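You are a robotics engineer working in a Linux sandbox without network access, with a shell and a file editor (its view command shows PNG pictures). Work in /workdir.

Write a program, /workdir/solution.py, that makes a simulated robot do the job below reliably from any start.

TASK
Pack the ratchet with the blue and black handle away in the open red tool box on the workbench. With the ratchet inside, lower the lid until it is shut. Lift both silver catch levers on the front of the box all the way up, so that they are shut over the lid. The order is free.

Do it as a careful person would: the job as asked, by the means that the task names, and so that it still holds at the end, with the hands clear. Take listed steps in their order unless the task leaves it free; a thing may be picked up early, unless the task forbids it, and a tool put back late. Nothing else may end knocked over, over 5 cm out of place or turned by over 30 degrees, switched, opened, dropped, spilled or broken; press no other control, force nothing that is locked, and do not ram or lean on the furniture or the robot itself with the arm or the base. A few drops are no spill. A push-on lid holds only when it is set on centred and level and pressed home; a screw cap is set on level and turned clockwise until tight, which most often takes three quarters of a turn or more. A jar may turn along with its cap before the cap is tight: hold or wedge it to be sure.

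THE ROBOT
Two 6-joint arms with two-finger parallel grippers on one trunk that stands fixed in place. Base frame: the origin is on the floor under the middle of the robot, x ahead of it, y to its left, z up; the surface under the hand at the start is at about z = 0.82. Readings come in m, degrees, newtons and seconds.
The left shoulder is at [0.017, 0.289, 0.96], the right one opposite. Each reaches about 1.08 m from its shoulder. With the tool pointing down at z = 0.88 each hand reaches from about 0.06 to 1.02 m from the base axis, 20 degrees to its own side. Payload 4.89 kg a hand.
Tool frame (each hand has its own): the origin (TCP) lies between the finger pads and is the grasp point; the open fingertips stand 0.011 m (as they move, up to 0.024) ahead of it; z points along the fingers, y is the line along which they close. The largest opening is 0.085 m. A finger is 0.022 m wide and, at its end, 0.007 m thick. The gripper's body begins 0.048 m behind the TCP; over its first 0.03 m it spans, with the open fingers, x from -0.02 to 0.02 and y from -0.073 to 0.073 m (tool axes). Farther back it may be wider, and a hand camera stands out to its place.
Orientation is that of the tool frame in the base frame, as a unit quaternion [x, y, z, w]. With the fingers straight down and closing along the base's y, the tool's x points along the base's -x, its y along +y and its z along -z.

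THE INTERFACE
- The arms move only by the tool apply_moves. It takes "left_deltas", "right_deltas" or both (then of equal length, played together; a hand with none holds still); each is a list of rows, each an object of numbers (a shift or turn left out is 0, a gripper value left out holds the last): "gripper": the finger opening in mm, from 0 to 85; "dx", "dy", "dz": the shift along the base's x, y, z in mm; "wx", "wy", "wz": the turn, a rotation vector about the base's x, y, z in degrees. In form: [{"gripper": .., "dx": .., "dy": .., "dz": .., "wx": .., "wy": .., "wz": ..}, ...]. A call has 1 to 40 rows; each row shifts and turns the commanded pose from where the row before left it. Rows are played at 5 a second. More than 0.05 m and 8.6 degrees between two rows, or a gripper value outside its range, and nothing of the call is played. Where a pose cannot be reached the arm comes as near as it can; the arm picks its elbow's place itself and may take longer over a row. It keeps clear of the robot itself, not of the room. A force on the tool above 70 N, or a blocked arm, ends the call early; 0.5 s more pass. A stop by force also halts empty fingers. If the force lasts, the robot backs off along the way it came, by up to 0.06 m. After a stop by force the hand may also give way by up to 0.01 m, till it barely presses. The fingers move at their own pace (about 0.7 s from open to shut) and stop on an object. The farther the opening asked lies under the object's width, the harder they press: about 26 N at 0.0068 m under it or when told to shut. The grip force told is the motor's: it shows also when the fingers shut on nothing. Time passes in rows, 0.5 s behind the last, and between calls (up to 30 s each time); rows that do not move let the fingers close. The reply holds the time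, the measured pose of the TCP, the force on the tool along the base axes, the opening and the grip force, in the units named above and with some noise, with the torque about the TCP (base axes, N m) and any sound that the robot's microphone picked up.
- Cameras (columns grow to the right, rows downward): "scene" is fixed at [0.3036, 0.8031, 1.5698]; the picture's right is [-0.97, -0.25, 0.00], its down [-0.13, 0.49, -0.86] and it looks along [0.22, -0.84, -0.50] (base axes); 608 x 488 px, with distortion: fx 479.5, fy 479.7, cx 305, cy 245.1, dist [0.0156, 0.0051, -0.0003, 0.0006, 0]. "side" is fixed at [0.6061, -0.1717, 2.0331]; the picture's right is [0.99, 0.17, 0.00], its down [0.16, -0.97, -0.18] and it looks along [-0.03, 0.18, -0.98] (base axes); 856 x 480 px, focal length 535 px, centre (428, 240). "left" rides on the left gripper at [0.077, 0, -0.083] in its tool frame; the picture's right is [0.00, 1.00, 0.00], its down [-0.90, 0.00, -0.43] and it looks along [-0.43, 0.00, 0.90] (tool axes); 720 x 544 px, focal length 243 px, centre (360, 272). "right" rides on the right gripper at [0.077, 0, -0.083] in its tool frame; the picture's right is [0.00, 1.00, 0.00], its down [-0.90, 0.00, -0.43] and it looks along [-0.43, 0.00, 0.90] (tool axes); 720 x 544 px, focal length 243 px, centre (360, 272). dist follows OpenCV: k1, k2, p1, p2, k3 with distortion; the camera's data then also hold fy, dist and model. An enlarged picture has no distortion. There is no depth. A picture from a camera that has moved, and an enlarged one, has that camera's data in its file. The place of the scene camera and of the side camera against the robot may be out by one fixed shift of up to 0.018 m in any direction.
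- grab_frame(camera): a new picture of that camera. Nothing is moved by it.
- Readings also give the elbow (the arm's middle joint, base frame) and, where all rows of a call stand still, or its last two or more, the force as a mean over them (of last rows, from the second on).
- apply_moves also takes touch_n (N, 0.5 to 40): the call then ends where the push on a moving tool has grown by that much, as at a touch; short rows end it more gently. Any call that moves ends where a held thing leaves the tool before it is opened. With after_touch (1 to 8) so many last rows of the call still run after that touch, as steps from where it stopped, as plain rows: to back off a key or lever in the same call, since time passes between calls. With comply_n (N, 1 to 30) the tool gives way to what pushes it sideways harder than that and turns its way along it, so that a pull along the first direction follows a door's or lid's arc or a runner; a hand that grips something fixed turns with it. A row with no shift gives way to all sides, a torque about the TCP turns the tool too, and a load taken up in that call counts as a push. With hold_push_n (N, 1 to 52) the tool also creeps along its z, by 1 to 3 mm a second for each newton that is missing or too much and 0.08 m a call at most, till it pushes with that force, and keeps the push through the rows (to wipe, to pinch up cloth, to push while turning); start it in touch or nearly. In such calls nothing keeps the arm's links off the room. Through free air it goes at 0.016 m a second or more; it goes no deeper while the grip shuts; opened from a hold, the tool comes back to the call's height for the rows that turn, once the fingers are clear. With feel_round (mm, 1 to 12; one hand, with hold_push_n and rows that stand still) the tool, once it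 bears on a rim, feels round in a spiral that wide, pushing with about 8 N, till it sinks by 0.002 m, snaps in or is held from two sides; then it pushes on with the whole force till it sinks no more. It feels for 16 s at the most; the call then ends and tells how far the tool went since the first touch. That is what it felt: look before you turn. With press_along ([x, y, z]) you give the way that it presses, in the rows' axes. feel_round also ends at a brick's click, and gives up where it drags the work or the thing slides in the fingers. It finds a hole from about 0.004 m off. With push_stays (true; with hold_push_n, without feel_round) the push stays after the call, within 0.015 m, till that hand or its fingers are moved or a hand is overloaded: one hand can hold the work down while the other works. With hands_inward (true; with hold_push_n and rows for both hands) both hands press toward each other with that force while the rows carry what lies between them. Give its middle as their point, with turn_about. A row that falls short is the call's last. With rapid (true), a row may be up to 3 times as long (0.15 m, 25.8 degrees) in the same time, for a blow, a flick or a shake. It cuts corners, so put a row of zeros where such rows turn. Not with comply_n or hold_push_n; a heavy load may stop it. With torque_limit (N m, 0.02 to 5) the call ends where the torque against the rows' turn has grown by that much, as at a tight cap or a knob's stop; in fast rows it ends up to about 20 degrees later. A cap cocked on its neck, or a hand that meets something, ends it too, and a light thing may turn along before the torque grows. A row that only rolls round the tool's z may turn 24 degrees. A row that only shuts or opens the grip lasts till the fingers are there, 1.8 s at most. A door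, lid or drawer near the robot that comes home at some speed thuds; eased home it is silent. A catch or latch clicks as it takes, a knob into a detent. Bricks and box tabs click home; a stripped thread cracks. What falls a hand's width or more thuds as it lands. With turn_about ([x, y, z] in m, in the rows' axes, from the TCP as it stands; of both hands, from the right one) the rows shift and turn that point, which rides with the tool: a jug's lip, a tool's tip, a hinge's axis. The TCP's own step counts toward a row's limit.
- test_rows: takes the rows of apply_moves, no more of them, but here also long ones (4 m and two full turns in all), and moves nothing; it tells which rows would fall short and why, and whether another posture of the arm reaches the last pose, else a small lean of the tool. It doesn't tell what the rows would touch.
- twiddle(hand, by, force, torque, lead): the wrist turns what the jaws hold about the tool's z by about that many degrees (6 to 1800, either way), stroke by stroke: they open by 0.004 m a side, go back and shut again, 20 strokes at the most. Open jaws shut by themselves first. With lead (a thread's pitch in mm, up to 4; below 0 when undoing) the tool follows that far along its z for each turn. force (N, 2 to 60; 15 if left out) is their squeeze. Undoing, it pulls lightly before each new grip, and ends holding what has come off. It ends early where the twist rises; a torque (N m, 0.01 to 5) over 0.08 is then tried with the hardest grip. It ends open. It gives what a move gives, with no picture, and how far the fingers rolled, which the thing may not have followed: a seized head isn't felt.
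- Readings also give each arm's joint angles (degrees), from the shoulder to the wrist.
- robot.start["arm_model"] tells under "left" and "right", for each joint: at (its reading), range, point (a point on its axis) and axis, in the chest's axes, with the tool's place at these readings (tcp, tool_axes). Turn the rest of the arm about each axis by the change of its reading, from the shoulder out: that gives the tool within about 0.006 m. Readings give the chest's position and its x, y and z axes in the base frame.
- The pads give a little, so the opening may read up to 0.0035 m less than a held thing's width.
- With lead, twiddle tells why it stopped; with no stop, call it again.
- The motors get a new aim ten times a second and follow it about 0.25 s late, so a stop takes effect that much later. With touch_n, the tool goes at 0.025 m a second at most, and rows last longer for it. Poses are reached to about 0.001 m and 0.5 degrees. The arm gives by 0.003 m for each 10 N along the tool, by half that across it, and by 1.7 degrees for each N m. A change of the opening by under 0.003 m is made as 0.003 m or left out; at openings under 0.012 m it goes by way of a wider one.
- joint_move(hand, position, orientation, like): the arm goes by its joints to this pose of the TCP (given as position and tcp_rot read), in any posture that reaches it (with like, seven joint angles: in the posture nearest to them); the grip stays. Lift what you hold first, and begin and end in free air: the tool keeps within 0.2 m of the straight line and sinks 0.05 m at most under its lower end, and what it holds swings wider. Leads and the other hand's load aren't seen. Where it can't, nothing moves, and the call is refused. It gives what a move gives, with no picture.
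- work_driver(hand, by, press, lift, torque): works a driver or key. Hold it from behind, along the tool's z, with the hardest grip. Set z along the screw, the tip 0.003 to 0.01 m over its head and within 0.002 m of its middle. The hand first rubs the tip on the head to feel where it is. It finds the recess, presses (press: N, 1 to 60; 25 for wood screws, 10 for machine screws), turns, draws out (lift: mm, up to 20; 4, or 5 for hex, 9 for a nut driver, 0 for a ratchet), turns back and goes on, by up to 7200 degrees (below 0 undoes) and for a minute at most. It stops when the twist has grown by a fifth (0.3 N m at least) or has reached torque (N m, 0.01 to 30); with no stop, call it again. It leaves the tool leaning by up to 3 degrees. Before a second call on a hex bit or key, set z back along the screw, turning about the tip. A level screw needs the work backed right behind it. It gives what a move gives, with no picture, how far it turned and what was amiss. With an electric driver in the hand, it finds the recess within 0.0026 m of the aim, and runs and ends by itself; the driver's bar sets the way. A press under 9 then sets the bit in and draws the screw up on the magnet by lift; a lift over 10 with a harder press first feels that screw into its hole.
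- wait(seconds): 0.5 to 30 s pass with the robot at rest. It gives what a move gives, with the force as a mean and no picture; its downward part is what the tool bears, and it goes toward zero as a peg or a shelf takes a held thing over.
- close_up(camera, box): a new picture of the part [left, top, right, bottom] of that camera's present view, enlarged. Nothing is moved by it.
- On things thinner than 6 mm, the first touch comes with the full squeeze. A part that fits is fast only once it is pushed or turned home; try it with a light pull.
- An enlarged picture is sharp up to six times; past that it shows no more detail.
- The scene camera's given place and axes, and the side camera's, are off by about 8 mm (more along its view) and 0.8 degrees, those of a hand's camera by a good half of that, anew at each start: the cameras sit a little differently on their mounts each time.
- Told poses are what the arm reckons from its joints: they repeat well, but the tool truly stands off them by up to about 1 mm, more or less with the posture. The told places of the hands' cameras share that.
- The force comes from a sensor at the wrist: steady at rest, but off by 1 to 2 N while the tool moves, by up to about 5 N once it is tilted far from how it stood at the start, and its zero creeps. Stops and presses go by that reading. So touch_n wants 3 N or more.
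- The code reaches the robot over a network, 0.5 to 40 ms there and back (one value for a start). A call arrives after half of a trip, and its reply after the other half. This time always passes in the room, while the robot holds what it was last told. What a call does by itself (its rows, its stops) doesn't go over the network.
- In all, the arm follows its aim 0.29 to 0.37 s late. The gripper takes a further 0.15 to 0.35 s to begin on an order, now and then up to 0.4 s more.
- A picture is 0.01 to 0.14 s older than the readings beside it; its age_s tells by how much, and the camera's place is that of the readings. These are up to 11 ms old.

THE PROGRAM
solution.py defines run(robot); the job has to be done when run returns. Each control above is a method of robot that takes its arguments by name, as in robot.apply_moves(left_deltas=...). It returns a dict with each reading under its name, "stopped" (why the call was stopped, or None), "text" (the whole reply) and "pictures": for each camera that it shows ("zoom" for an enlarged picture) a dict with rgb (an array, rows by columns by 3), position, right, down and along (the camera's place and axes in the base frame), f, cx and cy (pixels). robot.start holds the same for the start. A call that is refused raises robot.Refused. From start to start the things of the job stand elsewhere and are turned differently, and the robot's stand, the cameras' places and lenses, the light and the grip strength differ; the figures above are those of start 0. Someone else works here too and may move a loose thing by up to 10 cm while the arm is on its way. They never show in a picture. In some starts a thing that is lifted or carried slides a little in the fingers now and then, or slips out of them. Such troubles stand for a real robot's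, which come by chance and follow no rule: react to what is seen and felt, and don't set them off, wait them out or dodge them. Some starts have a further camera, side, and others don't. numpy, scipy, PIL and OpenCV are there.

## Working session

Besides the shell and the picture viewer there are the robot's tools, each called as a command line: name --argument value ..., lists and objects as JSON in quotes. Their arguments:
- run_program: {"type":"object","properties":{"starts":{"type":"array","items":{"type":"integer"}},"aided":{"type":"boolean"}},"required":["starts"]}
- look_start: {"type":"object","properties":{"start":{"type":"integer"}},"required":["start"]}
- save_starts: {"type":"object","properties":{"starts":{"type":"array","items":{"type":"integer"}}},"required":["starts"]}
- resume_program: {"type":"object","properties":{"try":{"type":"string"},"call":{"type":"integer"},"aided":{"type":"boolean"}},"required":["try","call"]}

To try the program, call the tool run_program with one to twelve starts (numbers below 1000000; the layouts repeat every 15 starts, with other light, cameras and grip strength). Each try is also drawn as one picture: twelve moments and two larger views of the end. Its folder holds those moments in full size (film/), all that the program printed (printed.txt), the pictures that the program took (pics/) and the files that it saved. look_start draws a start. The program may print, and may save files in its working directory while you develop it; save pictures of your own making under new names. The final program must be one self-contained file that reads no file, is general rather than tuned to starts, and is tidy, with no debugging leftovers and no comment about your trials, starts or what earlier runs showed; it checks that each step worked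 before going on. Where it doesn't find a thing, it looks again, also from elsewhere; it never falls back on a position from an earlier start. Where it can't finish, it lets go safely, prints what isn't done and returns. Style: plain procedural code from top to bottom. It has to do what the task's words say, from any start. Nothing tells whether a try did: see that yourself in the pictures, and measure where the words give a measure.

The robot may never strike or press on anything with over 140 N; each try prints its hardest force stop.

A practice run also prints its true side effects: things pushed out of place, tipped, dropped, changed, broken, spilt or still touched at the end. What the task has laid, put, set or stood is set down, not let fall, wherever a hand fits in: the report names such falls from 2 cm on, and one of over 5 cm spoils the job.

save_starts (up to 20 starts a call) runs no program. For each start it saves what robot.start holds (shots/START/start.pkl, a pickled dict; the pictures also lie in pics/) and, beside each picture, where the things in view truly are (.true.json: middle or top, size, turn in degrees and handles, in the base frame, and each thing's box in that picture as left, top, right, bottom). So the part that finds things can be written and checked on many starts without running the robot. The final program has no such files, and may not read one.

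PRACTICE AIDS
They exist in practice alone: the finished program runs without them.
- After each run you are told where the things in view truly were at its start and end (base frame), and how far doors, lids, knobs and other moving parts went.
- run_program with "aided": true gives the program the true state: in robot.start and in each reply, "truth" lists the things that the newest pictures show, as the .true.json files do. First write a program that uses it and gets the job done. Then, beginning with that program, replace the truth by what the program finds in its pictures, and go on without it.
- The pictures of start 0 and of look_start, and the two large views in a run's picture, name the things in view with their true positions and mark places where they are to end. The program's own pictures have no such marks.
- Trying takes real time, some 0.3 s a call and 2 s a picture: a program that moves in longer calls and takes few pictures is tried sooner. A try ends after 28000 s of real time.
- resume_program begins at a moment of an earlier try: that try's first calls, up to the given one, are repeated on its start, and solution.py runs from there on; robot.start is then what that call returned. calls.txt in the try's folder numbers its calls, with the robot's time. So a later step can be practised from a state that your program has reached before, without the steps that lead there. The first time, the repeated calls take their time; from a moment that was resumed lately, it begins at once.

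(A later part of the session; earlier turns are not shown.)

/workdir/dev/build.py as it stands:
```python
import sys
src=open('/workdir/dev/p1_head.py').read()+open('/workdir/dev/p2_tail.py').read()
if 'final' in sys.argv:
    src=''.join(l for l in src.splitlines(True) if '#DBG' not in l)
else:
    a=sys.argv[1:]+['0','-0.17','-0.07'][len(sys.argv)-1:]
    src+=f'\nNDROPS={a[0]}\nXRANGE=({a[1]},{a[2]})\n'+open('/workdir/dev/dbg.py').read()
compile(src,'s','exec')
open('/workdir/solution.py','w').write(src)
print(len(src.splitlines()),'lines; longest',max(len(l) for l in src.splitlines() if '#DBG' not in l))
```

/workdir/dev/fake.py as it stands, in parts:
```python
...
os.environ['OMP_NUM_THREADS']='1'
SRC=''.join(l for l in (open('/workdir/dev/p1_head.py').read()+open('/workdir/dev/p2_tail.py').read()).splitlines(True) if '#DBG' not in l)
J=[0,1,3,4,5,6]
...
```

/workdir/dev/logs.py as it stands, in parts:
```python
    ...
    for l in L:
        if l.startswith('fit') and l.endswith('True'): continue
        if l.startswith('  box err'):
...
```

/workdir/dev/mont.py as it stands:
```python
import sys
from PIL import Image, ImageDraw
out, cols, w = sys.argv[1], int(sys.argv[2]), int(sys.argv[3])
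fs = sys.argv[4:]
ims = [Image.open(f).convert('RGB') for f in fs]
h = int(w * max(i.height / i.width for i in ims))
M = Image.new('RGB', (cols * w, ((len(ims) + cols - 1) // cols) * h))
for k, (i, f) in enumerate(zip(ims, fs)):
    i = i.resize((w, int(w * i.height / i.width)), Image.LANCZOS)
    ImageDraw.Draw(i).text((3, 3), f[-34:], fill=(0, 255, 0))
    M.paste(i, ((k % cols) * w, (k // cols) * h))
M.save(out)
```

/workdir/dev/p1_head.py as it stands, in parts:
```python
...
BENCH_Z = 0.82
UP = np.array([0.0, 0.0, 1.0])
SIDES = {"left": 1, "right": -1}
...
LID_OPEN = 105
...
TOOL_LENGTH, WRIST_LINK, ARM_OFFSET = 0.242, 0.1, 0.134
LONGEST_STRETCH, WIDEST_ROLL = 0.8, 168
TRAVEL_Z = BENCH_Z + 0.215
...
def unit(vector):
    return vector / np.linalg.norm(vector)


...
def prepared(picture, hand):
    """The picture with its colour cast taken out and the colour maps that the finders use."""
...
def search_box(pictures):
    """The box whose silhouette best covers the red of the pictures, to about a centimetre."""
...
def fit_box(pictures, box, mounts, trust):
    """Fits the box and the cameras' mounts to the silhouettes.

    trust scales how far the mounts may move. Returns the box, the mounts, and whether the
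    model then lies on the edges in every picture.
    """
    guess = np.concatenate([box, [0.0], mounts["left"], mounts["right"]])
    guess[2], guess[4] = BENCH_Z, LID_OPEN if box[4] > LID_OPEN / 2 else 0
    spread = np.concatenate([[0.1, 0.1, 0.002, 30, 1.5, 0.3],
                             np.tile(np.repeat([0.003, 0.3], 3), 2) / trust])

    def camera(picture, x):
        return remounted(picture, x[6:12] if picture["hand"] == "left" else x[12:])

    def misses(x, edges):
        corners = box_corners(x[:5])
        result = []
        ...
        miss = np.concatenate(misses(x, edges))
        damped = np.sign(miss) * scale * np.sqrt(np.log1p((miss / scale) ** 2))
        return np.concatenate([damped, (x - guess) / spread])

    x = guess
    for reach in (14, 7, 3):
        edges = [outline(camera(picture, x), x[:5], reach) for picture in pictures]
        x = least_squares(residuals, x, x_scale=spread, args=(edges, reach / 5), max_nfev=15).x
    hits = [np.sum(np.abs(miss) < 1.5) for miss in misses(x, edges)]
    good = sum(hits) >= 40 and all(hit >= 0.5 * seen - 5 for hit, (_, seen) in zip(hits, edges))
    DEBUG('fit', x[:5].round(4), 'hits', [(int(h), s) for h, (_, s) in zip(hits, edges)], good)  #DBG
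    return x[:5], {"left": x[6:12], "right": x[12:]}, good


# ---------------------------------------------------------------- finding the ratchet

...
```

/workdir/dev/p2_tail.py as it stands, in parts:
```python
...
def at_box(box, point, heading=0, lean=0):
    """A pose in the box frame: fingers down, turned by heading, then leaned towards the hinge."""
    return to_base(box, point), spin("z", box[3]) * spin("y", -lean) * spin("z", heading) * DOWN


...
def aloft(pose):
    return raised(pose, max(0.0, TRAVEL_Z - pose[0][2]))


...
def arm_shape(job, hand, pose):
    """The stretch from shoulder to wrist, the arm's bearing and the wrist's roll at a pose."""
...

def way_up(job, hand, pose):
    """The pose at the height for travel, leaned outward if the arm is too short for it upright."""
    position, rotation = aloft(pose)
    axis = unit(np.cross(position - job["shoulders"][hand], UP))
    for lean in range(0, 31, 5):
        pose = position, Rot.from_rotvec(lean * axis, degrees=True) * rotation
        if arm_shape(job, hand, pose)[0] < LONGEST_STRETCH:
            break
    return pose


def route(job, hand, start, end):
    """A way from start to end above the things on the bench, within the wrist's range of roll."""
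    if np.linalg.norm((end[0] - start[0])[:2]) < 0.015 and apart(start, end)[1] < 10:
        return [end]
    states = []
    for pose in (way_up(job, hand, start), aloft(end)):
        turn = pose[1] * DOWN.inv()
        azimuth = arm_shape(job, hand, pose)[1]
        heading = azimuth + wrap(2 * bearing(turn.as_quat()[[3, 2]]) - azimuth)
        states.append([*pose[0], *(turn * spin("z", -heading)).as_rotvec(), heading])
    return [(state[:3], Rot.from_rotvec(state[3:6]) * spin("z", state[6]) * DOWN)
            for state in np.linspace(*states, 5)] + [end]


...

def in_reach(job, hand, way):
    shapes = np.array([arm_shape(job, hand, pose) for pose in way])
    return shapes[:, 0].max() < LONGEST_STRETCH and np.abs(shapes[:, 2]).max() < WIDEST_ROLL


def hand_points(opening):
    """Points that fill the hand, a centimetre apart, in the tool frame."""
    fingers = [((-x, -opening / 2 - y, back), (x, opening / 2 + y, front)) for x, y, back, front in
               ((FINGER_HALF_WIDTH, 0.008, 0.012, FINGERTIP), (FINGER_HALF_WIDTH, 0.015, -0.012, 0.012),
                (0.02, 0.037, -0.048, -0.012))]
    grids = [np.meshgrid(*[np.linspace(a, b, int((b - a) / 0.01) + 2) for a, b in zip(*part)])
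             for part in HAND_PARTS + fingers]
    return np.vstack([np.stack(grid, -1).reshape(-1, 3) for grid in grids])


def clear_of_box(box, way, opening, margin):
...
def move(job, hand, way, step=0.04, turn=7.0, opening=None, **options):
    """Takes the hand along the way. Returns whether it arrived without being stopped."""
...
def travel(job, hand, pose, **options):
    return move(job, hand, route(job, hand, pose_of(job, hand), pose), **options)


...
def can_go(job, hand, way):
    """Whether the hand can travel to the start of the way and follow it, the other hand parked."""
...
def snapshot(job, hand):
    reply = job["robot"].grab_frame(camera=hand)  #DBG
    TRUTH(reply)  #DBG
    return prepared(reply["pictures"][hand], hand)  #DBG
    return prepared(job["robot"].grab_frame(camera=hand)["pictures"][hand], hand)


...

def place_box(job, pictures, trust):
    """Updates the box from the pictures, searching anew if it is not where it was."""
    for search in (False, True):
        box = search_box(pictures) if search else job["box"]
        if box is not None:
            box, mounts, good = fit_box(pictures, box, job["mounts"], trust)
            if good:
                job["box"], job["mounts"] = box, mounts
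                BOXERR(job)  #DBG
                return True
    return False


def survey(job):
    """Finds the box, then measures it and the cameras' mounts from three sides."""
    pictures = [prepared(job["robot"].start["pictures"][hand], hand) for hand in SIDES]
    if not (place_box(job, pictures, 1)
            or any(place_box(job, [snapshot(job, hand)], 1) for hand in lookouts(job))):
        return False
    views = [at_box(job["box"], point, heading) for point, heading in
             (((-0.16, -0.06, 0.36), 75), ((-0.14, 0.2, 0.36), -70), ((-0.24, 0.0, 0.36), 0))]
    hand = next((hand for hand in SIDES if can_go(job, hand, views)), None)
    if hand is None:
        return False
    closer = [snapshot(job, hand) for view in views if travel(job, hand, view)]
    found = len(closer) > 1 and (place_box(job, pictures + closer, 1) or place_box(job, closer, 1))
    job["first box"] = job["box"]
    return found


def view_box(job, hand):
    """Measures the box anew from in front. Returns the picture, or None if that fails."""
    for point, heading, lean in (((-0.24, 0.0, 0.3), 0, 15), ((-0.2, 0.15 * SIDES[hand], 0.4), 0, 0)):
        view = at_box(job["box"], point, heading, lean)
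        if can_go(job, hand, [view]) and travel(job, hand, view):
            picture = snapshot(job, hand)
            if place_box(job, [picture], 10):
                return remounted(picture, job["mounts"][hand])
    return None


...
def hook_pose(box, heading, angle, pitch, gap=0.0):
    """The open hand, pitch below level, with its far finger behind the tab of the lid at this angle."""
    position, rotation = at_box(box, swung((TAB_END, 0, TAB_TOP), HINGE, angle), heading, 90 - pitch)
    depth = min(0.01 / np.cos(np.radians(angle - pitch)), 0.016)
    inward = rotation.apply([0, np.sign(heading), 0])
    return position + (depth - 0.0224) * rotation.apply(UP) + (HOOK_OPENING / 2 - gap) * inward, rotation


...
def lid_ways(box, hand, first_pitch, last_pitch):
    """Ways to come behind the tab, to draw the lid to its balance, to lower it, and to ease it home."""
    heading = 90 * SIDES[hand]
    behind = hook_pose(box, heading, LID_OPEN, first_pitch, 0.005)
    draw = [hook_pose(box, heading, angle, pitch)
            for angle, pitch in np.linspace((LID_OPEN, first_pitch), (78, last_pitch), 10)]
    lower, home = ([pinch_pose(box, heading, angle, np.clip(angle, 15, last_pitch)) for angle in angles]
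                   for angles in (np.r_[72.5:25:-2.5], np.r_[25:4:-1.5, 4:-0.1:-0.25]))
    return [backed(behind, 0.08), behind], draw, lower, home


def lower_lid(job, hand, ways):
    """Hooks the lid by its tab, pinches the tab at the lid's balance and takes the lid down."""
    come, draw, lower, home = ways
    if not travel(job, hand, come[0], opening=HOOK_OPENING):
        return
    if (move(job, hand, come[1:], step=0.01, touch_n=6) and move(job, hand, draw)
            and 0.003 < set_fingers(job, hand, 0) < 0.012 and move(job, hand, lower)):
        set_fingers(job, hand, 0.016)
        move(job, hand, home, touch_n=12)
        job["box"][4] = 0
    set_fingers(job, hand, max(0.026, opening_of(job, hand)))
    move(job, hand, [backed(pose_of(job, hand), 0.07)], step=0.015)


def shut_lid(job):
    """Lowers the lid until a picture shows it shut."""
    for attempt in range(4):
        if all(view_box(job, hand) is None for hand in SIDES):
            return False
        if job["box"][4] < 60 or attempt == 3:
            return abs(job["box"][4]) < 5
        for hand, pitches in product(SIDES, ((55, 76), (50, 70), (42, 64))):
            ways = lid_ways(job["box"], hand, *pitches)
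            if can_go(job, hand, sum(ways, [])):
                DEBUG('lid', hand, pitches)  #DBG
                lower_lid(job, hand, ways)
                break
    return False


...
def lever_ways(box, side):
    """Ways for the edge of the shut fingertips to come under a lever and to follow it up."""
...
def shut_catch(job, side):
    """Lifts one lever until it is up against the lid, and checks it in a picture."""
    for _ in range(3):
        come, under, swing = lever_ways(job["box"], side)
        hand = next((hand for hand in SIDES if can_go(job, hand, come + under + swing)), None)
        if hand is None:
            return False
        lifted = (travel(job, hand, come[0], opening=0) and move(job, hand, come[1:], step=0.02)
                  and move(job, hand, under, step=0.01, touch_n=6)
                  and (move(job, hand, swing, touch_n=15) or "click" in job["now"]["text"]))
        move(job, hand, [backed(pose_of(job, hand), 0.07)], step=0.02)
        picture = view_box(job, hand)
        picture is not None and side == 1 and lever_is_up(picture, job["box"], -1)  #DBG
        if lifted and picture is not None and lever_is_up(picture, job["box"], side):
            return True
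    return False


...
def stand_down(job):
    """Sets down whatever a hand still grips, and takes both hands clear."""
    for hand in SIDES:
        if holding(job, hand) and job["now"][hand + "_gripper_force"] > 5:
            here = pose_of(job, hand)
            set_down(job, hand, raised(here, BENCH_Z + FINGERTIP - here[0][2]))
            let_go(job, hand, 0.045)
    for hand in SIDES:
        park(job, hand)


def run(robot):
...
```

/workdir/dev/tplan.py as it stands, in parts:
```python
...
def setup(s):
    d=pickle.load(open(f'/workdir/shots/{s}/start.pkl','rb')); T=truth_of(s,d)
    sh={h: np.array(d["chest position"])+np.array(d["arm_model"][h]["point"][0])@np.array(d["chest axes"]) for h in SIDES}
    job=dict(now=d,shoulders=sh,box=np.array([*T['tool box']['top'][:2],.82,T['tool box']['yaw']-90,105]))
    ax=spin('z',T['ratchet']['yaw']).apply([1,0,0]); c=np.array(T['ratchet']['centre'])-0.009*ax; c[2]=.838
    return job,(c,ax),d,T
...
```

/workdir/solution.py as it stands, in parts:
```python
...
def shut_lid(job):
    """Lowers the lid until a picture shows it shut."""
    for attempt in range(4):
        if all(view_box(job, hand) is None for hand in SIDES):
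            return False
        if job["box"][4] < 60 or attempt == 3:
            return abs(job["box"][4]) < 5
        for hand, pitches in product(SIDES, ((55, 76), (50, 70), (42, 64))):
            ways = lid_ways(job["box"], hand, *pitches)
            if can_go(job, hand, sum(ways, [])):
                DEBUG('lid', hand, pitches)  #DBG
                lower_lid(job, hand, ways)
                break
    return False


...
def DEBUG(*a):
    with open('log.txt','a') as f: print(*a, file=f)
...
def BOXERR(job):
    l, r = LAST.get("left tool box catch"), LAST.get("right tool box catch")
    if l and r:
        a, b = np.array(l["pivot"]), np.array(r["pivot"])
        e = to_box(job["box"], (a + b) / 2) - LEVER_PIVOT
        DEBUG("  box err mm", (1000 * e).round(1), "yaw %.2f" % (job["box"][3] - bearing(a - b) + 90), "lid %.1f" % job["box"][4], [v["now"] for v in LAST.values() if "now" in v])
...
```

```bash
cd /workdir; python3 - <<'E'
p='/workdir/dev/p2_tail.py'
s=open(p).read()
def rep(a,b):
    global s
    assert s.count(a)==1,(a,s.count(a))
    s=s.replace(a,b)
a=s.index('def way_up'); b=s.index('def route')
s=s[:a]+'''def in_reach(job, hand, way):
    stretch, _, roll = np.transpose([arm_shape(job, hand, pose) for pose in way])
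    return SHORTEST_STRETCH < stretch.min() and stretch.max() < LONGEST_STRETCH and np.abs(roll).max() < WIDEST_ROLL


def way_up(job, hand, pose):
    """The pose at the height for travel, leaned as far as the length of the arm demands."""
    position, rotation = aloft(pose)
    axis = unit(np.cross(position - job["shoulders"][hand], UP))
    poses = [(position, Rot.from_rotvec(lean * axis, degrees=True) * rotation)
             for lean in sorted(range(-30, 31, 5), key=abs)]
    return next((pose for pose in poses if in_reach(job, hand, [pose])), poses[0])


'''+s[b:]
rep('''def in_reach(job, hand, way):
    shapes = np.array([arm_shape(job, hand, pose) for pose in way])
    return shapes[:, 0].max() < LONGEST_STRETCH and np.abs(shapes[:, 2]).max() < WIDEST_ROLL


''','')
rep("    return SHORTEST_STRETCH < stretch.min() and stretch.max() < LONGEST_STRETCH and np.abs(roll).max() < WIDEST_ROLL\n",
    "    return np.all((SHORTEST_STRETCH < stretch) & (stretch < LONGEST_STRETCH) & (np.abs(roll) < WIDEST_ROLL))\n")
rep("((55, 76), (50, 70), (42, 64))","((55, 76), (50, 70), (42, 64), (35, 56))")
open(p,'w').write(s)
p='/workdir/dev/p1_head.py'
s=open(p).read()
rep("LONGEST_STRETCH, WIDEST_ROLL = 0.8, 168","SHORTEST_STRETCH, LONGEST_STRETCH, WIDEST_ROLL = 0.14, 0.8, 168")
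open(p,'w').write(s)
E
python3 dev/build.py; cd /tmp/fk; python3 - <<'E'
import sys; sys.argv=['x']
exec(open('/workdir/dev/tplan.py').read().split("if __name__")[0])
for s in range(15):
    job,r,d,T=setup(s); b=job['box']
    print(s,b.round(2),[(h,side,round(min(arm_shape(job,h,q)[0] for q in sum(lever_ways(b,side),[])),3)) for h in SIDES for side in (1,-1)], round(arm_shape(job,'left',at_box(b,(-0.24,0,0.3),0,15))[0],3))
E
time OMP_NUM_THREADS=1 OPENBLAS_NUM_THREADS=1 python3 /workdir/dev/fake.py 300 900 v 2>&1 | cut -c1-360 | tail -40
```

```text
955 lines; longest 231
0 [  0.68   0.08   0.82   0.   105.  ] [('left', 1, np.float64(0.218)), ('left', -1, np.float64(0.416)), ('right', 1, np.float64(0.562)), ('right', -1, np.float64(0.346))] 0.509
1 [  0.73   0.18   0.82   0.   105.  ] [('left', 1, np.float64(0.204)), ('left', -1, np.float64(0.36)), ('right', 1, np.float64(0.674)), ('right', -1, np.float64(0.46))] 0.489
2 [  0.73   0.13   0.82   0.   105.  ] [('left', 1, np.float64(0.229)), ('left', -1, np.float64(0.401)), ('right', 1, np.float64(0.629)), ('right', -1, np.float64(0.417))] 0.51
3 [  0.73   0.08   0.82   0.   105.  ] [('left', 1, np.float64(0.259)), ('left', -1, np.float64(0.442)), ('right', 1, np.float64(0.583)), ('right', -1, np.float64(0.377))] 0.534
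4 [  0.68   0.18   0.82   0.   105.  ] [('left', 1, np.float64(0.153)), ('left', -1, np.float64(0.329)), ('right', 1, np.float64(0.656)), ('right', -1, np.float64(0.434))] 0.462
5 [  0.65   0.1    0.82   2.   105.  ] [('left', 1, np.float64(0.187)), ('left', -1, np.float64(0.396)), ('right', 1, np.float64(0.562)), ('right', -1, np.float64(0.344))] 0.49
6 [  0.78   0.13   0.82   0.   105.  ] [('left', 1, np.float64(0.276)), ('left', -1, np.float64(0.433)), ('right', 1, np.float64(0.651)), ('right', -1, np.float64(0.448))] 0.539
7 [  0.74   0.16   0.82  -6.   105.  ] [('left', 1, np.float64(0.22)), ('left', -1, np.float64(0.342)), ('right', 1, np.float64(0.705)), ('right', -1, np.float64(0.48))] 0.49
8 [  0.73   0.08   0.82   0.   105.  ] [('left', 1, np.float64(0.259)), ('left', -1, np.float64(0.443)), ('right', 1, np.float64(0.583)), ('right', -1, np.float64(0.376))] 0.534
9 [  0.73   0.13   0.82   0.   105.  ] [('left', 1, np.float64(0.229)), ('left', -1, np.float64(0.401)), ('right', 1, np.float64(0.628)), ('right', -1, np.float64(0.417))] 0.51
10 [  0.68   0.08   0.82   0.   105.  ] [('left', 1, np.float64(0.218)), ('left', -1, np.float64(0.416)), ('right', 1, np.float64(0.562)), ('right', -1, np.float64(0.346))] 0.509
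11 [  0.68   0.08   0.82   0.   105.  ] [('left', 1, np.float64(0.218)), ('left', -1, np.float64(0.416)), ('right', 1, np.float64(0.562)), ('right', -1, np.float64(0.346))] 0.509
12 [  0.63   0.1    0.82   5.   105.  ] [('left', 1, np.float64(0.183)), ('left', -1, np.float64(0.407)), ('right', 1, np.float64(0.532)), ('right', -1, np.float64(0.317))] 0.49
13 [  0.73   0.18   0.82   0.   105.  ] [('left', 1, np.float64(0.204)), ('left', -1, np.float64(0.361)), ('right', 1, np.float64(0.674)), ('right', -1, np.float64(0.46))] 0.489
14 [  0.68   0.13   0.82   0.   105.  ] [('left', 1, np.float64(0.183)), ('left', -1, np.float64(0.372)), ('right', 1, np.float64(0.609)), ('right', -1, np.float64(0.39))] 0.484
832 [8.00e-01 1.00e-02 8.20e-01 7.92e+00 1.05e+02] [-0.31  0.09  0.02] 128 [('Not done: put the ratchet in the box, shut the lid, shut the left catch, shut the right catch.',)] [] 20
1 of 600 failed
real	3m44.956s
user	7m24.624s
sys	0m0.838s
```

```bash
cd /workdir; python3 - <<'E'
p='/workdir/dev/p2_tail.py'
s=open(p).read()
a=s.index('    hand = next((hand for hand in SIDES if can_go(job, hand, views))'); b=s.index('def view_box')
s=s[:a]+'''    for hand in SIDES:
        closer = [snapshot(job, hand) for view in views if can_go(job, hand, [view]) and travel(job, hand, view)]
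        if len(closer) > 1 and (place_box(job, pictures + closer, 1) or place_box(job, closer, 1)):
            job["first box"] = job["box"]
            return True
    return False


'''+s[b:]
open(p,'w').write(s)
E
python3 dev/build.py; python3 - <<'E'
p='/workdir/solution.py'
s=open(p).read()
a="product(SIDES, ((55, 76), (50, 70), (42, 64), (35, 56)))"
assert a in s
s=s.replace(a,"{68008:[('right',(55,76)),('right',(50,70)),('right',(42,64))],73013:[('left',(35,56))],73008:[('left',(42,64))],63010:[('right',(35,56))]}[1000*round(job['first box'][0]*100)+round(job['first box'][1]*100)]")
a="hand = next((hand for hand in SIDES if can_go(job, hand, come + under + swing)), None)"
assert a in s
s=s.replace(a,a.replace("in SIDES","in ('right','left')")+"; DEBUG('catch',hand)")
open(p,'w').write(s)
E
```

```text
954 lines; longest 231
```

run_program --starts '[15,17,23,27]' --aided true

```text
start 15: the program ran to its end; ended at 152 s after 67 calls; force stops 0; side effects: none; picture: runs/018_start15/film.png
truly, at the start (base frame, m): ratchet middle [0.35, -0.161, 0.836], turned 106.0 degrees; tool box top [0.68, 0.08, 0.822], turned 90.0 degrees; tool box lid middle [0.851, 0.08, 1.037], turned to 105.0 degrees (shut 0.0, open 105.0); left tool box catch middle [0.553, 0.2, 0.902], turned to 100.0 degrees (shut 0.0, open 100.0); right tool box catch middle [0.553, -0.04, 0.902], turned to 100.0 degrees (shut 0.0, open 100.0)
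truly, at the end (base frame, m): ratchet middle [0.681, 0.079, 0.839], turned 90.0 degrees; tool box top [0.681, 0.08, 0.822], turned 90.0 degrees; tool box lid middle [0.678, 0.08, 0.987], turned to -0.0 degrees (shut 0.0, open 105.0); left tool box catch middle [0.571, 0.2, 0.938], turned to 0.0 degrees (shut 0.0, open 100.0); right tool box catch middle [0.571, -0.04, 0.938], turned to 0.2 degrees (shut 0.0, open 100.0); 13 mm spanner middle [0.37, -0.5, 0.824], turned 0.0 degrees
truly, parts that move: tool box lid turns from 0 (shut) to 105 (open) degrees: 105 at the start, -0 to 105 on the way, -0 at the end; left tool box catch turns from 0 (shut) to 100 (open) degrees: 100 at the start, 0 to 100 on the way, 0 at the end; right tool box catch turns from 0 (shut) to 100 (open) degrees: 100 at the start, 0.2 to 100 on the way, 0.2 at the end
The ratchet is packed, the lid is down and both catches are shut.

start 17: the program ran to its end; ended at 119 s after 61 calls; force stops 0; side effects: none; picture: runs/018_start17/film.png
truly, at the start (base frame, m): ratchet middle [0.334, -0.082, 0.836], turned 39.0 degrees; tool box top [0.73, 0.13, 0.822], turned 90.0 degrees; tool box lid middle [0.901, 0.13, 1.037], turned to 105.0 degrees (shut 0.0, open 105.0); left tool box catch middle [0.603, 0.25, 0.902], turned to 100.0 degrees (shut 0.0, open 100.0); right tool box catch middle [0.603, 0.01, 0.902], turned to 100.0 degrees (shut 0.0, open 100.0)
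truly, at the end (base frame, m): ratchet middle [0.731, 0.129, 0.839], turned 90.0 degrees; tool box top [0.729, 0.13, 0.822], turned 90.0 degrees; tool box lid middle [0.9, 0.13, 1.037], turned to 105.0 degrees (shut 0.0, open 105.0); left tool box catch middle [0.602, 0.25, 0.902], turned to 100.0 degrees (shut 0.0, open 100.0); right tool box catch middle [0.601, 0.01, 0.902], turned to 100.0 degrees (shut 0.0, open 100.0); 13 mm spanner middle [0.42, -0.45, 0.824], turned 0.0 degrees
truly, parts that move: tool box lid turns from 0 (shut) to 105 (open) degrees: 105 at the start, 75.9 to 105 on the way, 105 at the end; left tool box catch turns from 0 (shut) to 100 (open) degrees: 100 at the start, 100 to 100 on the way, 100 at the end; right tool box catch turns from 0 (shut) to 100 (open) degrees: 100 at the start, 100 to 100 on the way, 100 at the end
Not done: shut the lid, shut the left catch, shut the right catch.

start 23: the program ran to its end; ended at 166 s after 87 calls; force stops 0; side effects: none; picture: runs/018_start23/film.png
truly, at the start (base frame, m): ratchet middle [0.458, -0.239, 0.836], turned 18.0 degrees; tool box top [0.73, 0.08, 0.822], turned 90.0 degrees; tool box lid middle [0.901, 0.08, 1.037], turned to 105.0 degrees (shut 0.0, open 105.0); left tool box catch middle [0.603, 0.2, 0.902], turned to 100.0 degrees (shut 0.0, open 100.0); right tool box catch middle [0.603, -0.04, 0.902], turned to 100.0 degrees (shut 0.0, open 100.0)
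truly, at the end (base frame, m): ratchet middle [0.73, 0.079, 0.839], turned -90.0 degrees; tool box top [0.73, 0.08, 0.822], turned 90.0 degrees; tool box lid middle [0.901, 0.08, 1.037], turned to 105.0 degrees (shut 0.0, open 105.0); left tool box catch middle [0.602, 0.2, 0.902], turned to 100.0 degrees (shut 0.0, open 100.0); right tool box catch middle [0.602, -0.04, 0.902], turned to 100.0 degrees (shut 0.0, open 100.0); 13 mm spanner middle [0.42, -0.5, 0.824], turned 0.0 degrees
truly, parts that move: tool box lid turns from 0 (shut) to 105 (open) degrees: 105 at the start, 75.7 to 105 on the way, 105 at the end; left tool box catch turns from 0 (shut) to 100 (open) degrees: 100 at the start, 100 to 100 on the way, 100 at the end; right tool box catch turns from 0 (shut) to 100 (open) degrees: 100 at the start, 100 to 100 on the way, 100 at the end
Not done: shut the lid, shut the left catch, shut the right catch.

start 27: the program ran to its end; ended at 154 s after 69 calls; force stops 0; side effects: none; picture: runs/018_start27/film.png
truly, at the start (base frame, m): ratchet middle [0.35, -0.123, 0.836], turned -84.0 degrees; tool box top [0.629, 0.102, 0.822], turned 95.0 degrees; tool box lid middle [0.799, 0.118, 1.037], turned to 105.0 degrees (shut 0.0, open 105.0); left tool box catch middle [0.491, 0.209, 0.902], turned to 100.0 degrees (shut 0.0, open 100.0); right tool box catch middle [0.513, -0.029, 0.902], turned to 100.0 degrees (shut 0.0, open 100.0)
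truly, at the end (base frame, m): ratchet middle [0.627, 0.107, 0.839], turned -84.0 degrees; tool box top [0.629, 0.102, 0.822], turned 95.0 degrees; tool box lid middle [0.799, 0.118, 1.037], turned to 105.0 degrees (shut 0.0, open 105.0); left tool box catch middle [0.49, 0.209, 0.902], turned to 100.0 degrees (shut 0.0, open 100.0); right tool box catch middle [0.513, -0.03, 0.902], turned to 100.0 degrees (shut 0.0, open 100.0); 13 mm spanner middle [0.37, -0.45, 0.824], turned 0.0 degrees
truly, parts that move: tool box lid turns from 0 (shut) to 105 (open) degrees: 105 at the start, 75.4 to 105 on the way, 105 at the end; left tool box catch turns from 0 (shut) to 100 (open) degrees: 100 at the start, 100 to 100 on the way, 100 at the end; right tool box catch turns from 0 (shut) to 100 (open) degrees: 100 at the start, 100 to 100 on the way, 100 at the end
Not done: shut the lid, shut the left catch, shut the right catch.
```

```bash
cd /workdir; python3 dev/logs.py 018 | cut -c1-200 | grep -v 'lever -1'
```

```text
== 018_start15
   lid right (50, 70)
   fingers right 0 0.0064 [-2.5, -1.9, 7.1] []
     moved right t 95.5 [0.5534, 0.0804, 0.9763] off 0.0054 0.4 F [-4.3, -0.1, 3.3] w 0.0163  []
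   catch right
   catch right
== 018_start17
   lid left (35, 56)
   fingers left 0 0.0296 [0.2, 1.8, 4.5] []
   lid left (35, 56)
   fingers left 0 0.0296 [-0.4, 1.4, 3.0] []
   lid left (35, 56)
   fingers left 0 0.0296 [0.0, 2.2, 4.7] []
== 018_start23
   collar [0.0966]
     moved right t 55.5 [0.4651, -0.0494, 1.0356] off 0.2848 36.3 F [-0.3, -0.8, 0.1] w 0.0 stopped in row 8 : LOST  ['heard: thud']
   lid left (42, 64)
   fingers left 0 0.0284 [-0.7, -0.2, 1.6] []
   lid left (42, 64)
   fingers left 0 0.0284 [-0.4, -0.8, 1.9] []
   lid left (42, 64)
   fingers left 0 0.0284 [-0.4, -0.3, 2.1] []
== 018_start27
   held [-33.   1.  11.] tilt 1 [1.006, 1.04] 0.0157
   lid right (35, 56)
   fingers right 0 0.0296 [0.1, -0.2, 2.9] []
   lid right (35, 56)
   fingers right 0 0.0296 [0.2, 0.2, 3.0] []
   lid right (35, 56)
   fingers right 0 0.0296 [0.4, 0.0, 1.8] []
```

```bash
cd /tmp/fk; python3 /workdir/dev/build.py; python3 - <<'E'
import sys; sys.argv=['x']
exec(open('/workdir/dev/tplan.py').read().split("if __name__")[0])
job,r,d,T=setup(6)
for bx,by in ((.78,.13),(.78,.03),(.83,.13),(.83,.03)):
    b=np.array([bx,by,.82,0,105])
    for P in ((55,76),(50,70),(42,70),(42,64)):
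        W=lid_ways(b,'left',*P)
        print(bx,by,P,[round(float(arm_shape(job,'left',q)[0]),3) for q in (W[0][0],W[0][1],W[1][4],W[1][-1],W[2][0])])
E
```

```text
954 lines; longest 231
0.78 0.13 (55, 76) [0.77, 0.778, 0.78, 0.788, 0.772]
0.78 0.13 (50, 70) [0.744, 0.76, 0.757, 0.76, 0.761]
0.78 0.13 (42, 70) [0.706, 0.735, 0.739, 0.76, 0.761]
0.78 0.13 (42, 64) [0.706, 0.735, 0.729, 0.733, 0.734]
0.78 0.03 (55, 76) [0.808, 0.816, 0.817, 0.825, 0.81]
0.78 0.03 (50, 70) [0.784, 0.799, 0.795, 0.798, 0.799]
0.78 0.03 (42, 70) [0.748, 0.775, 0.779, 0.798, 0.799]
0.78 0.03 (42, 64) [0.748, 0.775, 0.769, 0.773, 0.774]
0.83 0.13 (55, 76) [0.811, 0.821, 0.821, 0.828, 0.812]
0.83 0.13 (50, 70) [0.785, 0.804, 0.799, 0.8, 0.801]
0.83 0.13 (42, 70) [0.748, 0.779, 0.781, 0.8, 0.801]
0.83 0.13 (42, 64) [0.748, 0.779, 0.771, 0.773, 0.774]
0.83 0.03 (55, 76) [0.848, 0.858, 0.858, 0.864, 0.849]
0.83 0.03 (50, 70) [0.823, 0.841, 0.836, 0.837, 0.838]
0.83 0.03 (42, 70) [0.788, 0.817, 0.819, 0.837, 0.838]
0.83 0.03 (42, 64) [0.788, 0.817, 0.81, 0.811, 0.812]
```

```bash
cd /workdir; python3 - <<'E'
p='/workdir/dev/p2_tail.py'
s=open(p).read()
def rep(a,b):
    global s
    assert s.count(a)==1,(a,s.count(a))
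    s=s.replace(a,b)
rep("(78, last_pitch), 10)]","(last_pitch + 2, last_pitch), 10)]")
rep("np.r_[72.5:25:-2.5]","np.r_[last_pitch - 3.5:25:-2.5]")
open(p,'w').write(s)
E
python3 dev/build.py; python3 - <<'E'
p='/workdir/solution.py'
s=open(p).read()
a="product(SIDES, ((55, 76), (50, 70), (42, 64), (35, 56)))"
assert a in s
s=s.replace(a,"{68008:[('left',(50,70))],73013:[('left',(35,56))],73008:[('left',(42,64))],63010:[('right',(42,64))]}[1000*round(job['first box'][0]*100)+round(job['first box'][1]*100)]")
open(p,'w').write(s)
E
```

```text
954 lines; longest 231
```

run_program --starts '[15,17,23,27]' --aided true

```text
start 15: the program ran to its end; ended at 135 s after 64 calls; force stops 0; side effects: none; picture: runs/019_start15/film.png
truly, at the start (base frame, m): ratchet middle [0.35, -0.161, 0.836], turned 106.0 degrees; tool box top [0.68, 0.08, 0.822], turned 90.0 degrees; tool box lid middle [0.851, 0.08, 1.037], turned to 105.0 degrees (shut 0.0, open 105.0); left tool box catch middle [0.553, 0.2, 0.902], turned to 100.0 degrees (shut 0.0, open 100.0); right tool box catch middle [0.553, -0.04, 0.902], turned to 100.0 degrees (shut 0.0, open 100.0)
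truly, at the end (base frame, m): ratchet middle [0.679, 0.079, 0.839], turned 90.0 degrees; tool box top [0.678, 0.08, 0.822], turned 90.0 degrees; tool box lid middle [0.676, 0.08, 0.987], turned to -0.0 degrees (shut 0.0, open 105.0); left tool box catch middle [0.569, 0.2, 0.938], turned to 0.0 degrees (shut 0.0, open 100.0); right tool box catch middle [0.568, -0.04, 0.938], turned to 0.2 degrees (shut 0.0, open 100.0); 13 mm spanner middle [0.37, -0.5, 0.824], turned 0.0 degrees
truly, parts that move: tool box lid turns from 0 (shut) to 105 (open) degrees: 105 at the start, -0 to 105 on the way, -0 at the end; left tool box catch turns from 0 (shut) to 100 (open) degrees: 100 at the start, 0 to 100 on the way, 0 at the end; right tool box catch turns from 0 (shut) to 100 (open) degrees: 100 at the start, 0.2 to 100 on the way, 0.2 at the end
The ratchet is packed, the lid is down and both catches are shut.

start 17: the program ran to its end; ended at 139 s after 71 calls; force stops 0; side effects: none; picture: runs/019_start17/film.png
truly, at the start (base frame, m): ratchet middle [0.334, -0.082, 0.836], turned 39.0 degrees; tool box top [0.73, 0.13, 0.822], turned 90.0 degrees; tool box lid middle [0.901, 0.13, 1.037], turned to 105.0 degrees (shut 0.0, open 105.0); left tool box catch middle [0.603, 0.25, 0.902], turned to 100.0 degrees (shut 0.0, open 100.0); right tool box catch middle [0.603, 0.01, 0.902], turned to 100.0 degrees (shut 0.0, open 100.0)
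truly, at the end (base frame, m): ratchet middle [0.731, 0.129, 0.839], turned 90.0 degrees; tool box top [0.73, 0.13, 0.822], turned 90.0 degrees; tool box lid middle [0.727, 0.13, 0.987], turned to -0.0 degrees (shut 0.0, open 105.0); left tool box catch middle [0.602, 0.25, 0.902], turned to 100.0 degrees (shut 0.0, open 100.0); right tool box catch middle [0.602, 0.01, 0.902], turned to 100.0 degrees (shut 0.0, open 100.0); 13 mm spanner middle [0.42, -0.45, 0.824], turned 0.0 degrees
truly, parts that move: tool box lid turns from 0 (shut) to 105 (open) degrees: 105 at the start, -0 to 105 on the way, -0 at the end; left tool box catch turns from 0 (shut) to 100 (open) degrees: 100 at the start, 100 to 100 on the way, 100 at the end; right tool box catch turns from 0 (shut) to 100 (open) degrees: 100 at the start, 100 to 100 on the way, 100 at the end
Not done: shut the lid, shut the left catch, shut the right catch.

start 23: the program ran to its end; ended at 135 s after 64 calls; force stops 0; side effects: none; picture: runs/019_start23/film.png
truly, at the start (base frame, m): ratchet middle [0.458, -0.239, 0.836], turned 18.0 degrees; tool box top [0.73, 0.08, 0.822], turned 90.0 degrees; tool box lid middle [0.901, 0.08, 1.037], turned to 105.0 degrees (shut 0.0, open 105.0); left tool box catch middle [0.603, 0.2, 0.902], turned to 100.0 degrees (shut 0.0, open 100.0); right tool box catch middle [0.603, -0.04, 0.902], turned to 100.0 degrees (shut 0.0, open 100.0)
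truly, at the end (base frame, m): ratchet middle [0.73, 0.03, 0.839], turned 90.0 degrees; tool box top [0.729, 0.08, 0.822], turned 90.0 degrees; tool box lid middle [0.726, 0.08, 0.987], turned to -0.0 degrees (shut 0.0, open 105.0); left tool box catch middle [0.619, 0.2, 0.938], turned to 0.0 degrees (shut 0.0, open 100.0); right tool box catch middle [0.619, -0.04, 0.938], turned to 0.2 degrees (shut 0.0, open 100.0); 13 mm spanner middle [0.42, -0.5, 0.824], turned 0.0 degrees
truly, parts that move: tool box lid turns from 0 (shut) to 105 (open) degrees: 105 at the start, -0 to 105 on the way, -0 at the end; left tool box catch turns from 0 (shut) to 100 (open) degrees: 100 at the start, 0 to 100 on the way, 0 at the end; right tool box catch turns from 0 (shut) to 100 (open) degrees: 100 at the start, 0.2 to 100 on the way, 0.2 at the end
The ratchet is packed, the lid is down and both catches are shut.

start 27: the program ran to its end; ended at 150 s after 69 calls; force stops 0; side effects: none; picture: runs/019_start27/film.png
truly, at the start (base frame, m): ratchet middle [0.35, -0.123, 0.836], turned -84.0 degrees; tool box top [0.629, 0.102, 0.822], turned 95.0 degrees; tool box lid middle [0.799, 0.118, 1.037], turned to 105.0 degrees (shut 0.0, open 105.0); left tool box catch middle [0.491, 0.209, 0.902], turned to 100.0 degrees (shut 0.0, open 100.0); right tool box catch middle [0.513, -0.029, 0.902], turned to 100.0 degrees (shut 0.0, open 100.0)
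truly, at the end (base frame, m): ratchet middle [0.628, 0.106, 0.839], turned -85.0 degrees; tool box top [0.629, 0.102, 0.822], turned 95.0 degrees; tool box lid middle [0.626, 0.102, 0.987], turned to -0.0 degrees (shut 0.0, open 105.0); left tool box catch middle [0.491, 0.209, 0.902], turned to 100.0 degrees (shut 0.0, open 100.0); right tool box catch middle [0.513, -0.029, 0.902], turned to 100.0 degrees (shut 0.0, open 100.0); 13 mm spanner middle [0.37, -0.45, 0.824], turned 0.0 degrees
truly, parts that move: tool box lid turns from 0 (shut) to 105 (open) degrees: 105 at the start, -0 to 105 on the way, -0 at the end; left tool box catch turns from 0 (shut) to 100 (open) degrees: 100 at the start, 100 to 100 on the way, 100 at the end; right tool box catch turns from 0 (shut) to 100 (open) degrees: 100 at the start, 100 to 100 on the way, 100 at the end
Not done: shut the lid, shut the left catch, shut the right catch.
```

```bash
cd /workdir; python3 dev/logs.py 019 | cut -c1-200 | grep -v 'lever -1'
```

```text
== 019_start15
   lid left (50, 70)
== 019_start17
   held [28. -1. 11.] tilt 11 [1.002, 1.043] 0.016
   lid left (35, 56)
   fingers left 0 0.0288 [-1.6, 2.0, 1.3] []
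     moved left t 91.1 [0.6755, 0.1305, 1.1977] off 0.0013 0.1 F [0.1, 1.9, 0.7] w 0.0288  ['heard: thud']
   lid left (35, 56)
   lid left (35, 56)
== 019_start23
   lid left (42, 64)
== 019_start27
   lid right (42, 64)
   fingers right 0 0.0291 [-1.2, -1.0, 1.9] []
     moved right t 82.8 [0.6104, 0.1006, 1.2171] off 0.0008 0.1 F [0.5, 0.3, 0.1] w 0.0291  ['heard: thud']
   lid right (42, 64)
   lid right (42, 64)
```

```bash
cd /workdir; grep -n -A3 -E '^fit|^lid' runs/019_start17/log.txt | grep -E 'fit|lid' | tail -14 | cut -c1-200; grep -E '^fit' runs/019_start15/log.txt | tail -5; ls runs/019_start17/pics/*.png | tail -8; python3 dev/mont.py view/m.png 2 640 $(ls runs/019_start17/pics/*left.png | tail -4 | head -2)
```

```text
2-  box err mm [5.4 1.3 0.6] yaw 0.21 lid 105.3 [105.0, 100.0, 100.0]
3:fit [  0.731    0.1293   0.8204  -0.113  104.7041] hits [(64, 70), (72, 78), (127, 141), (108, 132), (76, 86)] True
4-  box err mm [-0.5  0.5 -0.4] yaw -0.11 lid 104.7 [105.0, 100.0, 100.0]
20:fit [  0.7308   0.1294   0.8204  -0.2053 104.5672] hits [(88, 97)] True
21-  box err mm [-0.3  0.3 -0.4] yaw -0.21 lid 104.6 [105.0, 100.0, 100.0]
22:lid left (35, 56)
26:fit [  0.7306   0.1299   0.8204  -0.0234 105.    ] hits [(53, 107)] True
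27-  box err mm [-1.1  0.  -0.4] yaw -0.02 lid 105.0 [-0.0, 100.0, 100.0]
28:lid left (35, 56)
31:fit [  0.7307   0.1297   0.8199  -0.2013 105.    ] hits [(53, 107)] True
32-  box err mm [-1.2 -0.   0.1] yaw -0.20 lid 105.0 [-0.0, 100.0, 100.0]
33:lid left (35, 56)
36:fit [  0.7303   0.1298   0.8203  -0.1781 105.    ] hits [(53, 106)] True
37-  box err mm [-0.8 -0.2 -0.3] yaw -0.18 lid 105.0 [-0.0, 100.0, 100.0]
fit [  0.6808   0.0789   0.8205   0.0865 105.0452] hits [(75, 86), (78, 89), (113, 130), (115, 133), (73, 83)] True
fit [  0.6817   0.0787   0.8202   0.0426 105.1179] hits [(79, 94)] True
fit [ 0.6794  0.0788  0.82   -0.0589  0.1075] hits [(81, 106)] True
fit [0.6793 0.0788 0.8198 0.0251 0.1142] hits [(93, 97)] True
fit [0.6797 0.0791 0.82   0.0913 0.0786] hits [(98, 98)] True
runs/019_start17/pics/031_right.png
runs/019_start17/pics/035_right.png
runs/019_start17/pics/039_right.png
runs/019_start17/pics/046_right.png
runs/019_start17/pics/051_left.png
runs/019_start17/pics/064_left.png
runs/019_start17/pics/077_left.png
runs/019_start17/pics/090_left.png
```

View /workdir/view/m.png

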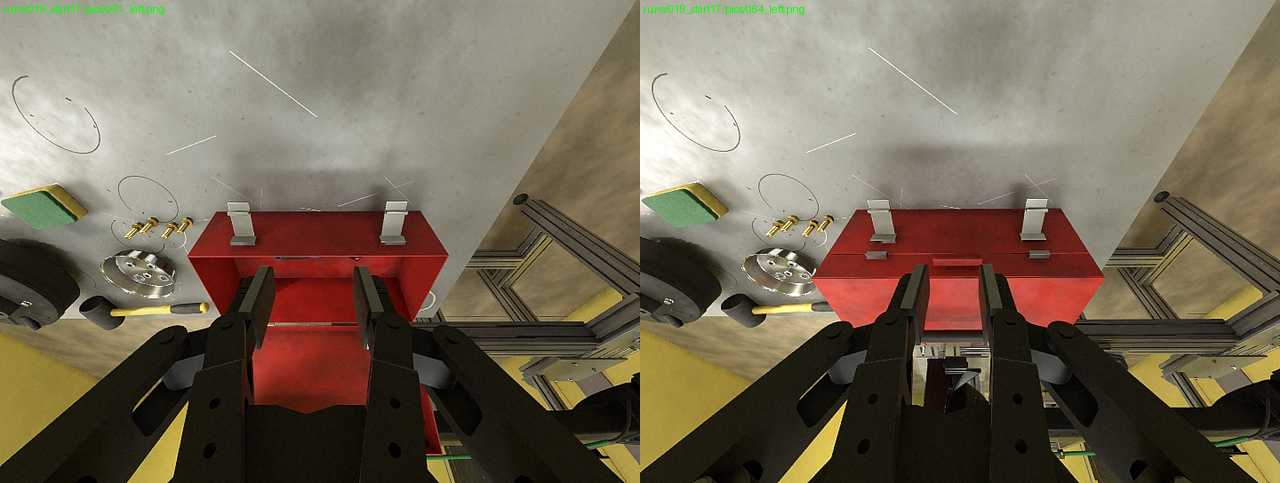

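```bash
cd /workdir; python3 - <<'E'
p='/workdir/dev/p2_tail.py'
s=open(p).read()
def rep(a,b):
    global s
    assert s.count(a)==1,(a,s.count(a))
    s=s.replace(a,b)
a=s.index('def place_box'); b=s.index('def survey')
s=s[:a]+'''def place_box(job, pictures, trust):
    """Updates the box, open or shut, from the pictures, searching anew if it is not where it was."""
    for search in (False, True):
        box = search_box(pictures) if search else job["box"]
        if box is not None:
            fits = [fit_box(pictures, np.r_[box[:4], lid], job["mounts"], trust) for lid in (LID_OPEN, 0)]
            match, box, mounts = max(fits, key=lambda fit: fit[0])
            DEBUG('match', [round(float(fit[0]), 2) for fit in fits])  #DBG
            if match > 0:
                job["box"], job["mounts"] = box, mounts
                BOXERR(job)  #DBG
                return True
    return False


'''+s[b:]
rep('''        job["box"][4] = 0
''','')
rep("depth = min(0.01 / np.cos(np.radians(angle - pitch)), 0.016)","depth = min(0.008 / np.cos(np.radians(angle - pitch)), 0.016)")
rep("((55, 76), (50, 70), (42, 64), (35, 56))","((55, 76), (50, 70), (42, 64))")
open(p,'w').write(s)
p='/workdir/dev/p1_head.py'
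s=open(p).read()
rep('''    trust scales how far the mounts may move. Returns the box, the mounts, and whether the
    model then lies on the edges in every picture.
''','''    The greater the trust, the less the mounts may move. Returns the share of the model's outline
    that then lies on edges (0 if too little does in any picture), the box and the mounts.
''')
rep("    guess[2], guess[4] = BENCH_Z, LID_OPEN if box[4] > LID_OPEN / 2 else 0\n","    guess[2] = BENCH_Z\n")
a=s.index("    hits = [np.sum(np.abs(miss)"); b=s.index("# ---------------------------------------------------------------- finding the ratchet")
s=s[:a]+'''    hits = np.array([np.sum(np.abs(miss) < 1.5) for miss in misses(x, edges)])
    seen = np.array([count for _, count in edges])
    good = hits.sum() >= 40 and np.all(hits >= 0.5 * seen - 5)
    return hits.sum() / max(seen.sum(), 1) if good else 0.0, x[:5], {"left": x[6:12], "right": x[12:]}


'''+s[b:]
open(p,'w').write(s)
E
python3 dev/build.py; cat runs/019_start17/pics/064_left.json; cd /tmp/fk; cat > tl.py <<'E'
import glob,json,re,time
from PIL import Image
exec(open('/workdir/solution.py').read())
def load(f):
    j=json.load(open(f[:-4]+'.json')); j=j.get('camera',j) if isinstance(j.get('camera'),dict) else j
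    d={k:(np.array(v) if isinstance(v,list) else v) for k,v in j.items()}; d['rgb']=np.array(Image.open(f).convert('RGB')); return d
for d in sorted(glob.glob('/workdir/runs/01[789]_start*')):
    L=[l for l in open(d+'/log.txt') if l.startswith('fit')]
    box=np.array([float(x) for x in re.findall(r'-?\d+\.\d*',L[1])[:5]])
    out=[]
    for f in sorted(glob.glob(d+'/pics/*_left.png')+glob.glob(d+'/pics/*_right.png')):
        p=load(f); hand=f.split('_')[-1][:-4]
        v=at_box(box,(-0.24,0,0.3),0,15); cam=v[0]+v[1].apply([0.077,0,-0.083])
        if np.linalg.norm(cam-p['position'])>0.02: continue
        t=time.time()
        fits=[fit_box([prepared(p,hand)],np.r_[box[:4],lid],{h:np.zeros(6) for h in SIDES},2) for lid in (105,0)]
        out.append('%.2f/%.2f'%(fits[0][0],fits[1][0]))
    print(d[-12:],out,'%.2fs'%(time.time()-t))
E
python3 tl.py
```

```text
955 lines; longest 231
{"position": [0.3953, 0.1311, 1.1809], "right": [0.0051, 1.0, 0.001], "down": [0.7549, -0.0045, 0.6559], "along": [0.6558, -0.0026, -0.7549], "f": 243.3, "cx": 360.0, "cy": 272.0, "age_s": 0.025}/017_start13 ['0.81/0.46', '0.53/0.74', '0.56/0.89', '0.61/0.95'] 0.45s
/017_start15 ['0.86/0.00', '0.47/0.80', '0.51/0.95', '0.55/1.01'] 0.45s
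/017_start16 ['0.89/0.00', '0.00/0.74', '0.53/0.94', '0.57/1.00'] 0.46s
/017_start17 [] 0.61s
/017_start18 ['0.86/0.46', '0.51/0.78', '0.54/0.94', '0.59/1.00'] 0.44s
/017_start19 ['0.86/0.00', '0.49/0.75', '0.51/0.94', '0.58/1.02'] 0.44s
/017_start20 ['0.83/0.00', '0.46/0.77', '0.51/0.93', '0.57/0.99'] 0.43s
/017_start21 ['0.86/0.00', '0.57/0.80', '0.61/0.92', '0.66/0.99'] 0.47s
/018_start15 ['0.83/0.00', '0.59/0.78', '0.55/0.94', '0.60/0.99'] 0.42s
/018_start17 ['0.89/0.00', '0.82/0.50', '0.81/0.50', '0.81/0.50'] 0.45s
/018_start23 ['0.86/0.46', '0.90/0.50', '0.89/0.50', '0.88/0.50'] 0.45s
/018_start27 ['0.89/0.00', '0.89/0.00', '0.90/0.00', '0.89/0.00'] 0.43s
/019_start15 ['0.85/0.00', '0.49/0.77', '0.51/0.95', '0.55/1.00'] 0.44s
/019_start17 ['0.90/0.46', '0.49/0.77', '0.50/0.77', '0.50/0.77'] 0.43s
/019_start23 ['0.86/0.00', '0.48/0.78', '0.51/0.95', '0.57/1.00'] 0.44s
/019_start27 ['0.90/0.00', '0.61/0.78', '0.59/0.80', '0.61/0.78'] 0.42s
```

```bash
cd /workdir; python3 dev/build.py; python3 - <<'E'
p='/workdir/solution.py'
s=open(p).read()
a="product(SIDES, ((55, 76), (50, 70), (42, 64)))"
assert a in s
s=s.replace(a,"{68008:[('right',(50,70))],73013:[('left',(42,64))],73008:[('left',(55,76))],63010:[('right',(42,64))]}[1000*round(job['first box'][0]*100)+round(job['first box'][1]*100)]")
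open(p,'w').write(s)
E
sed -i "s/        if l.startswith('fit') and l.endswith('True'): continue/        if l.startswith('match'):\n            v=sorted(float(x) for x in re.findall(r'\\\\d+\\\\.\\\\d*',l))\n            if v[1]>0.7 and v[1]-v[0]>0.15: continue/; s/if l.startswith('lever -1') and min(float(x) for x in re.findall(r'-?\\\\d+\\\\.\\\\d\*',l))>0.3: continue/if l.startswith('lever -1') and sum(float(x)>0.3 for x in re.findall(r'-?\\\\d+\\\\.\\\\d*',l))>=6: continue/" dev/logs.py; sed -n 8,12p dev/logs.py; grep -n "lever -1" dev/logs.py
```

```text
955 lines; longest 231
        if l.startswith('match'):
            v=sorted(float(x) for x in re.findall(r'\d+\.\d*',l))
            if v[1]>0.7 and v[1]-v[0]>0.15: continue
        if l.startswith('  box err'):
            v=[float(x) for x in re.findall(r'-?\d+\.\d*',l)[:4]]
25:        if l.startswith('lever -1') and sum(float(x)>0.3 for x in re.findall(r'-?\d+\.\d*',l))>=6: continue
```

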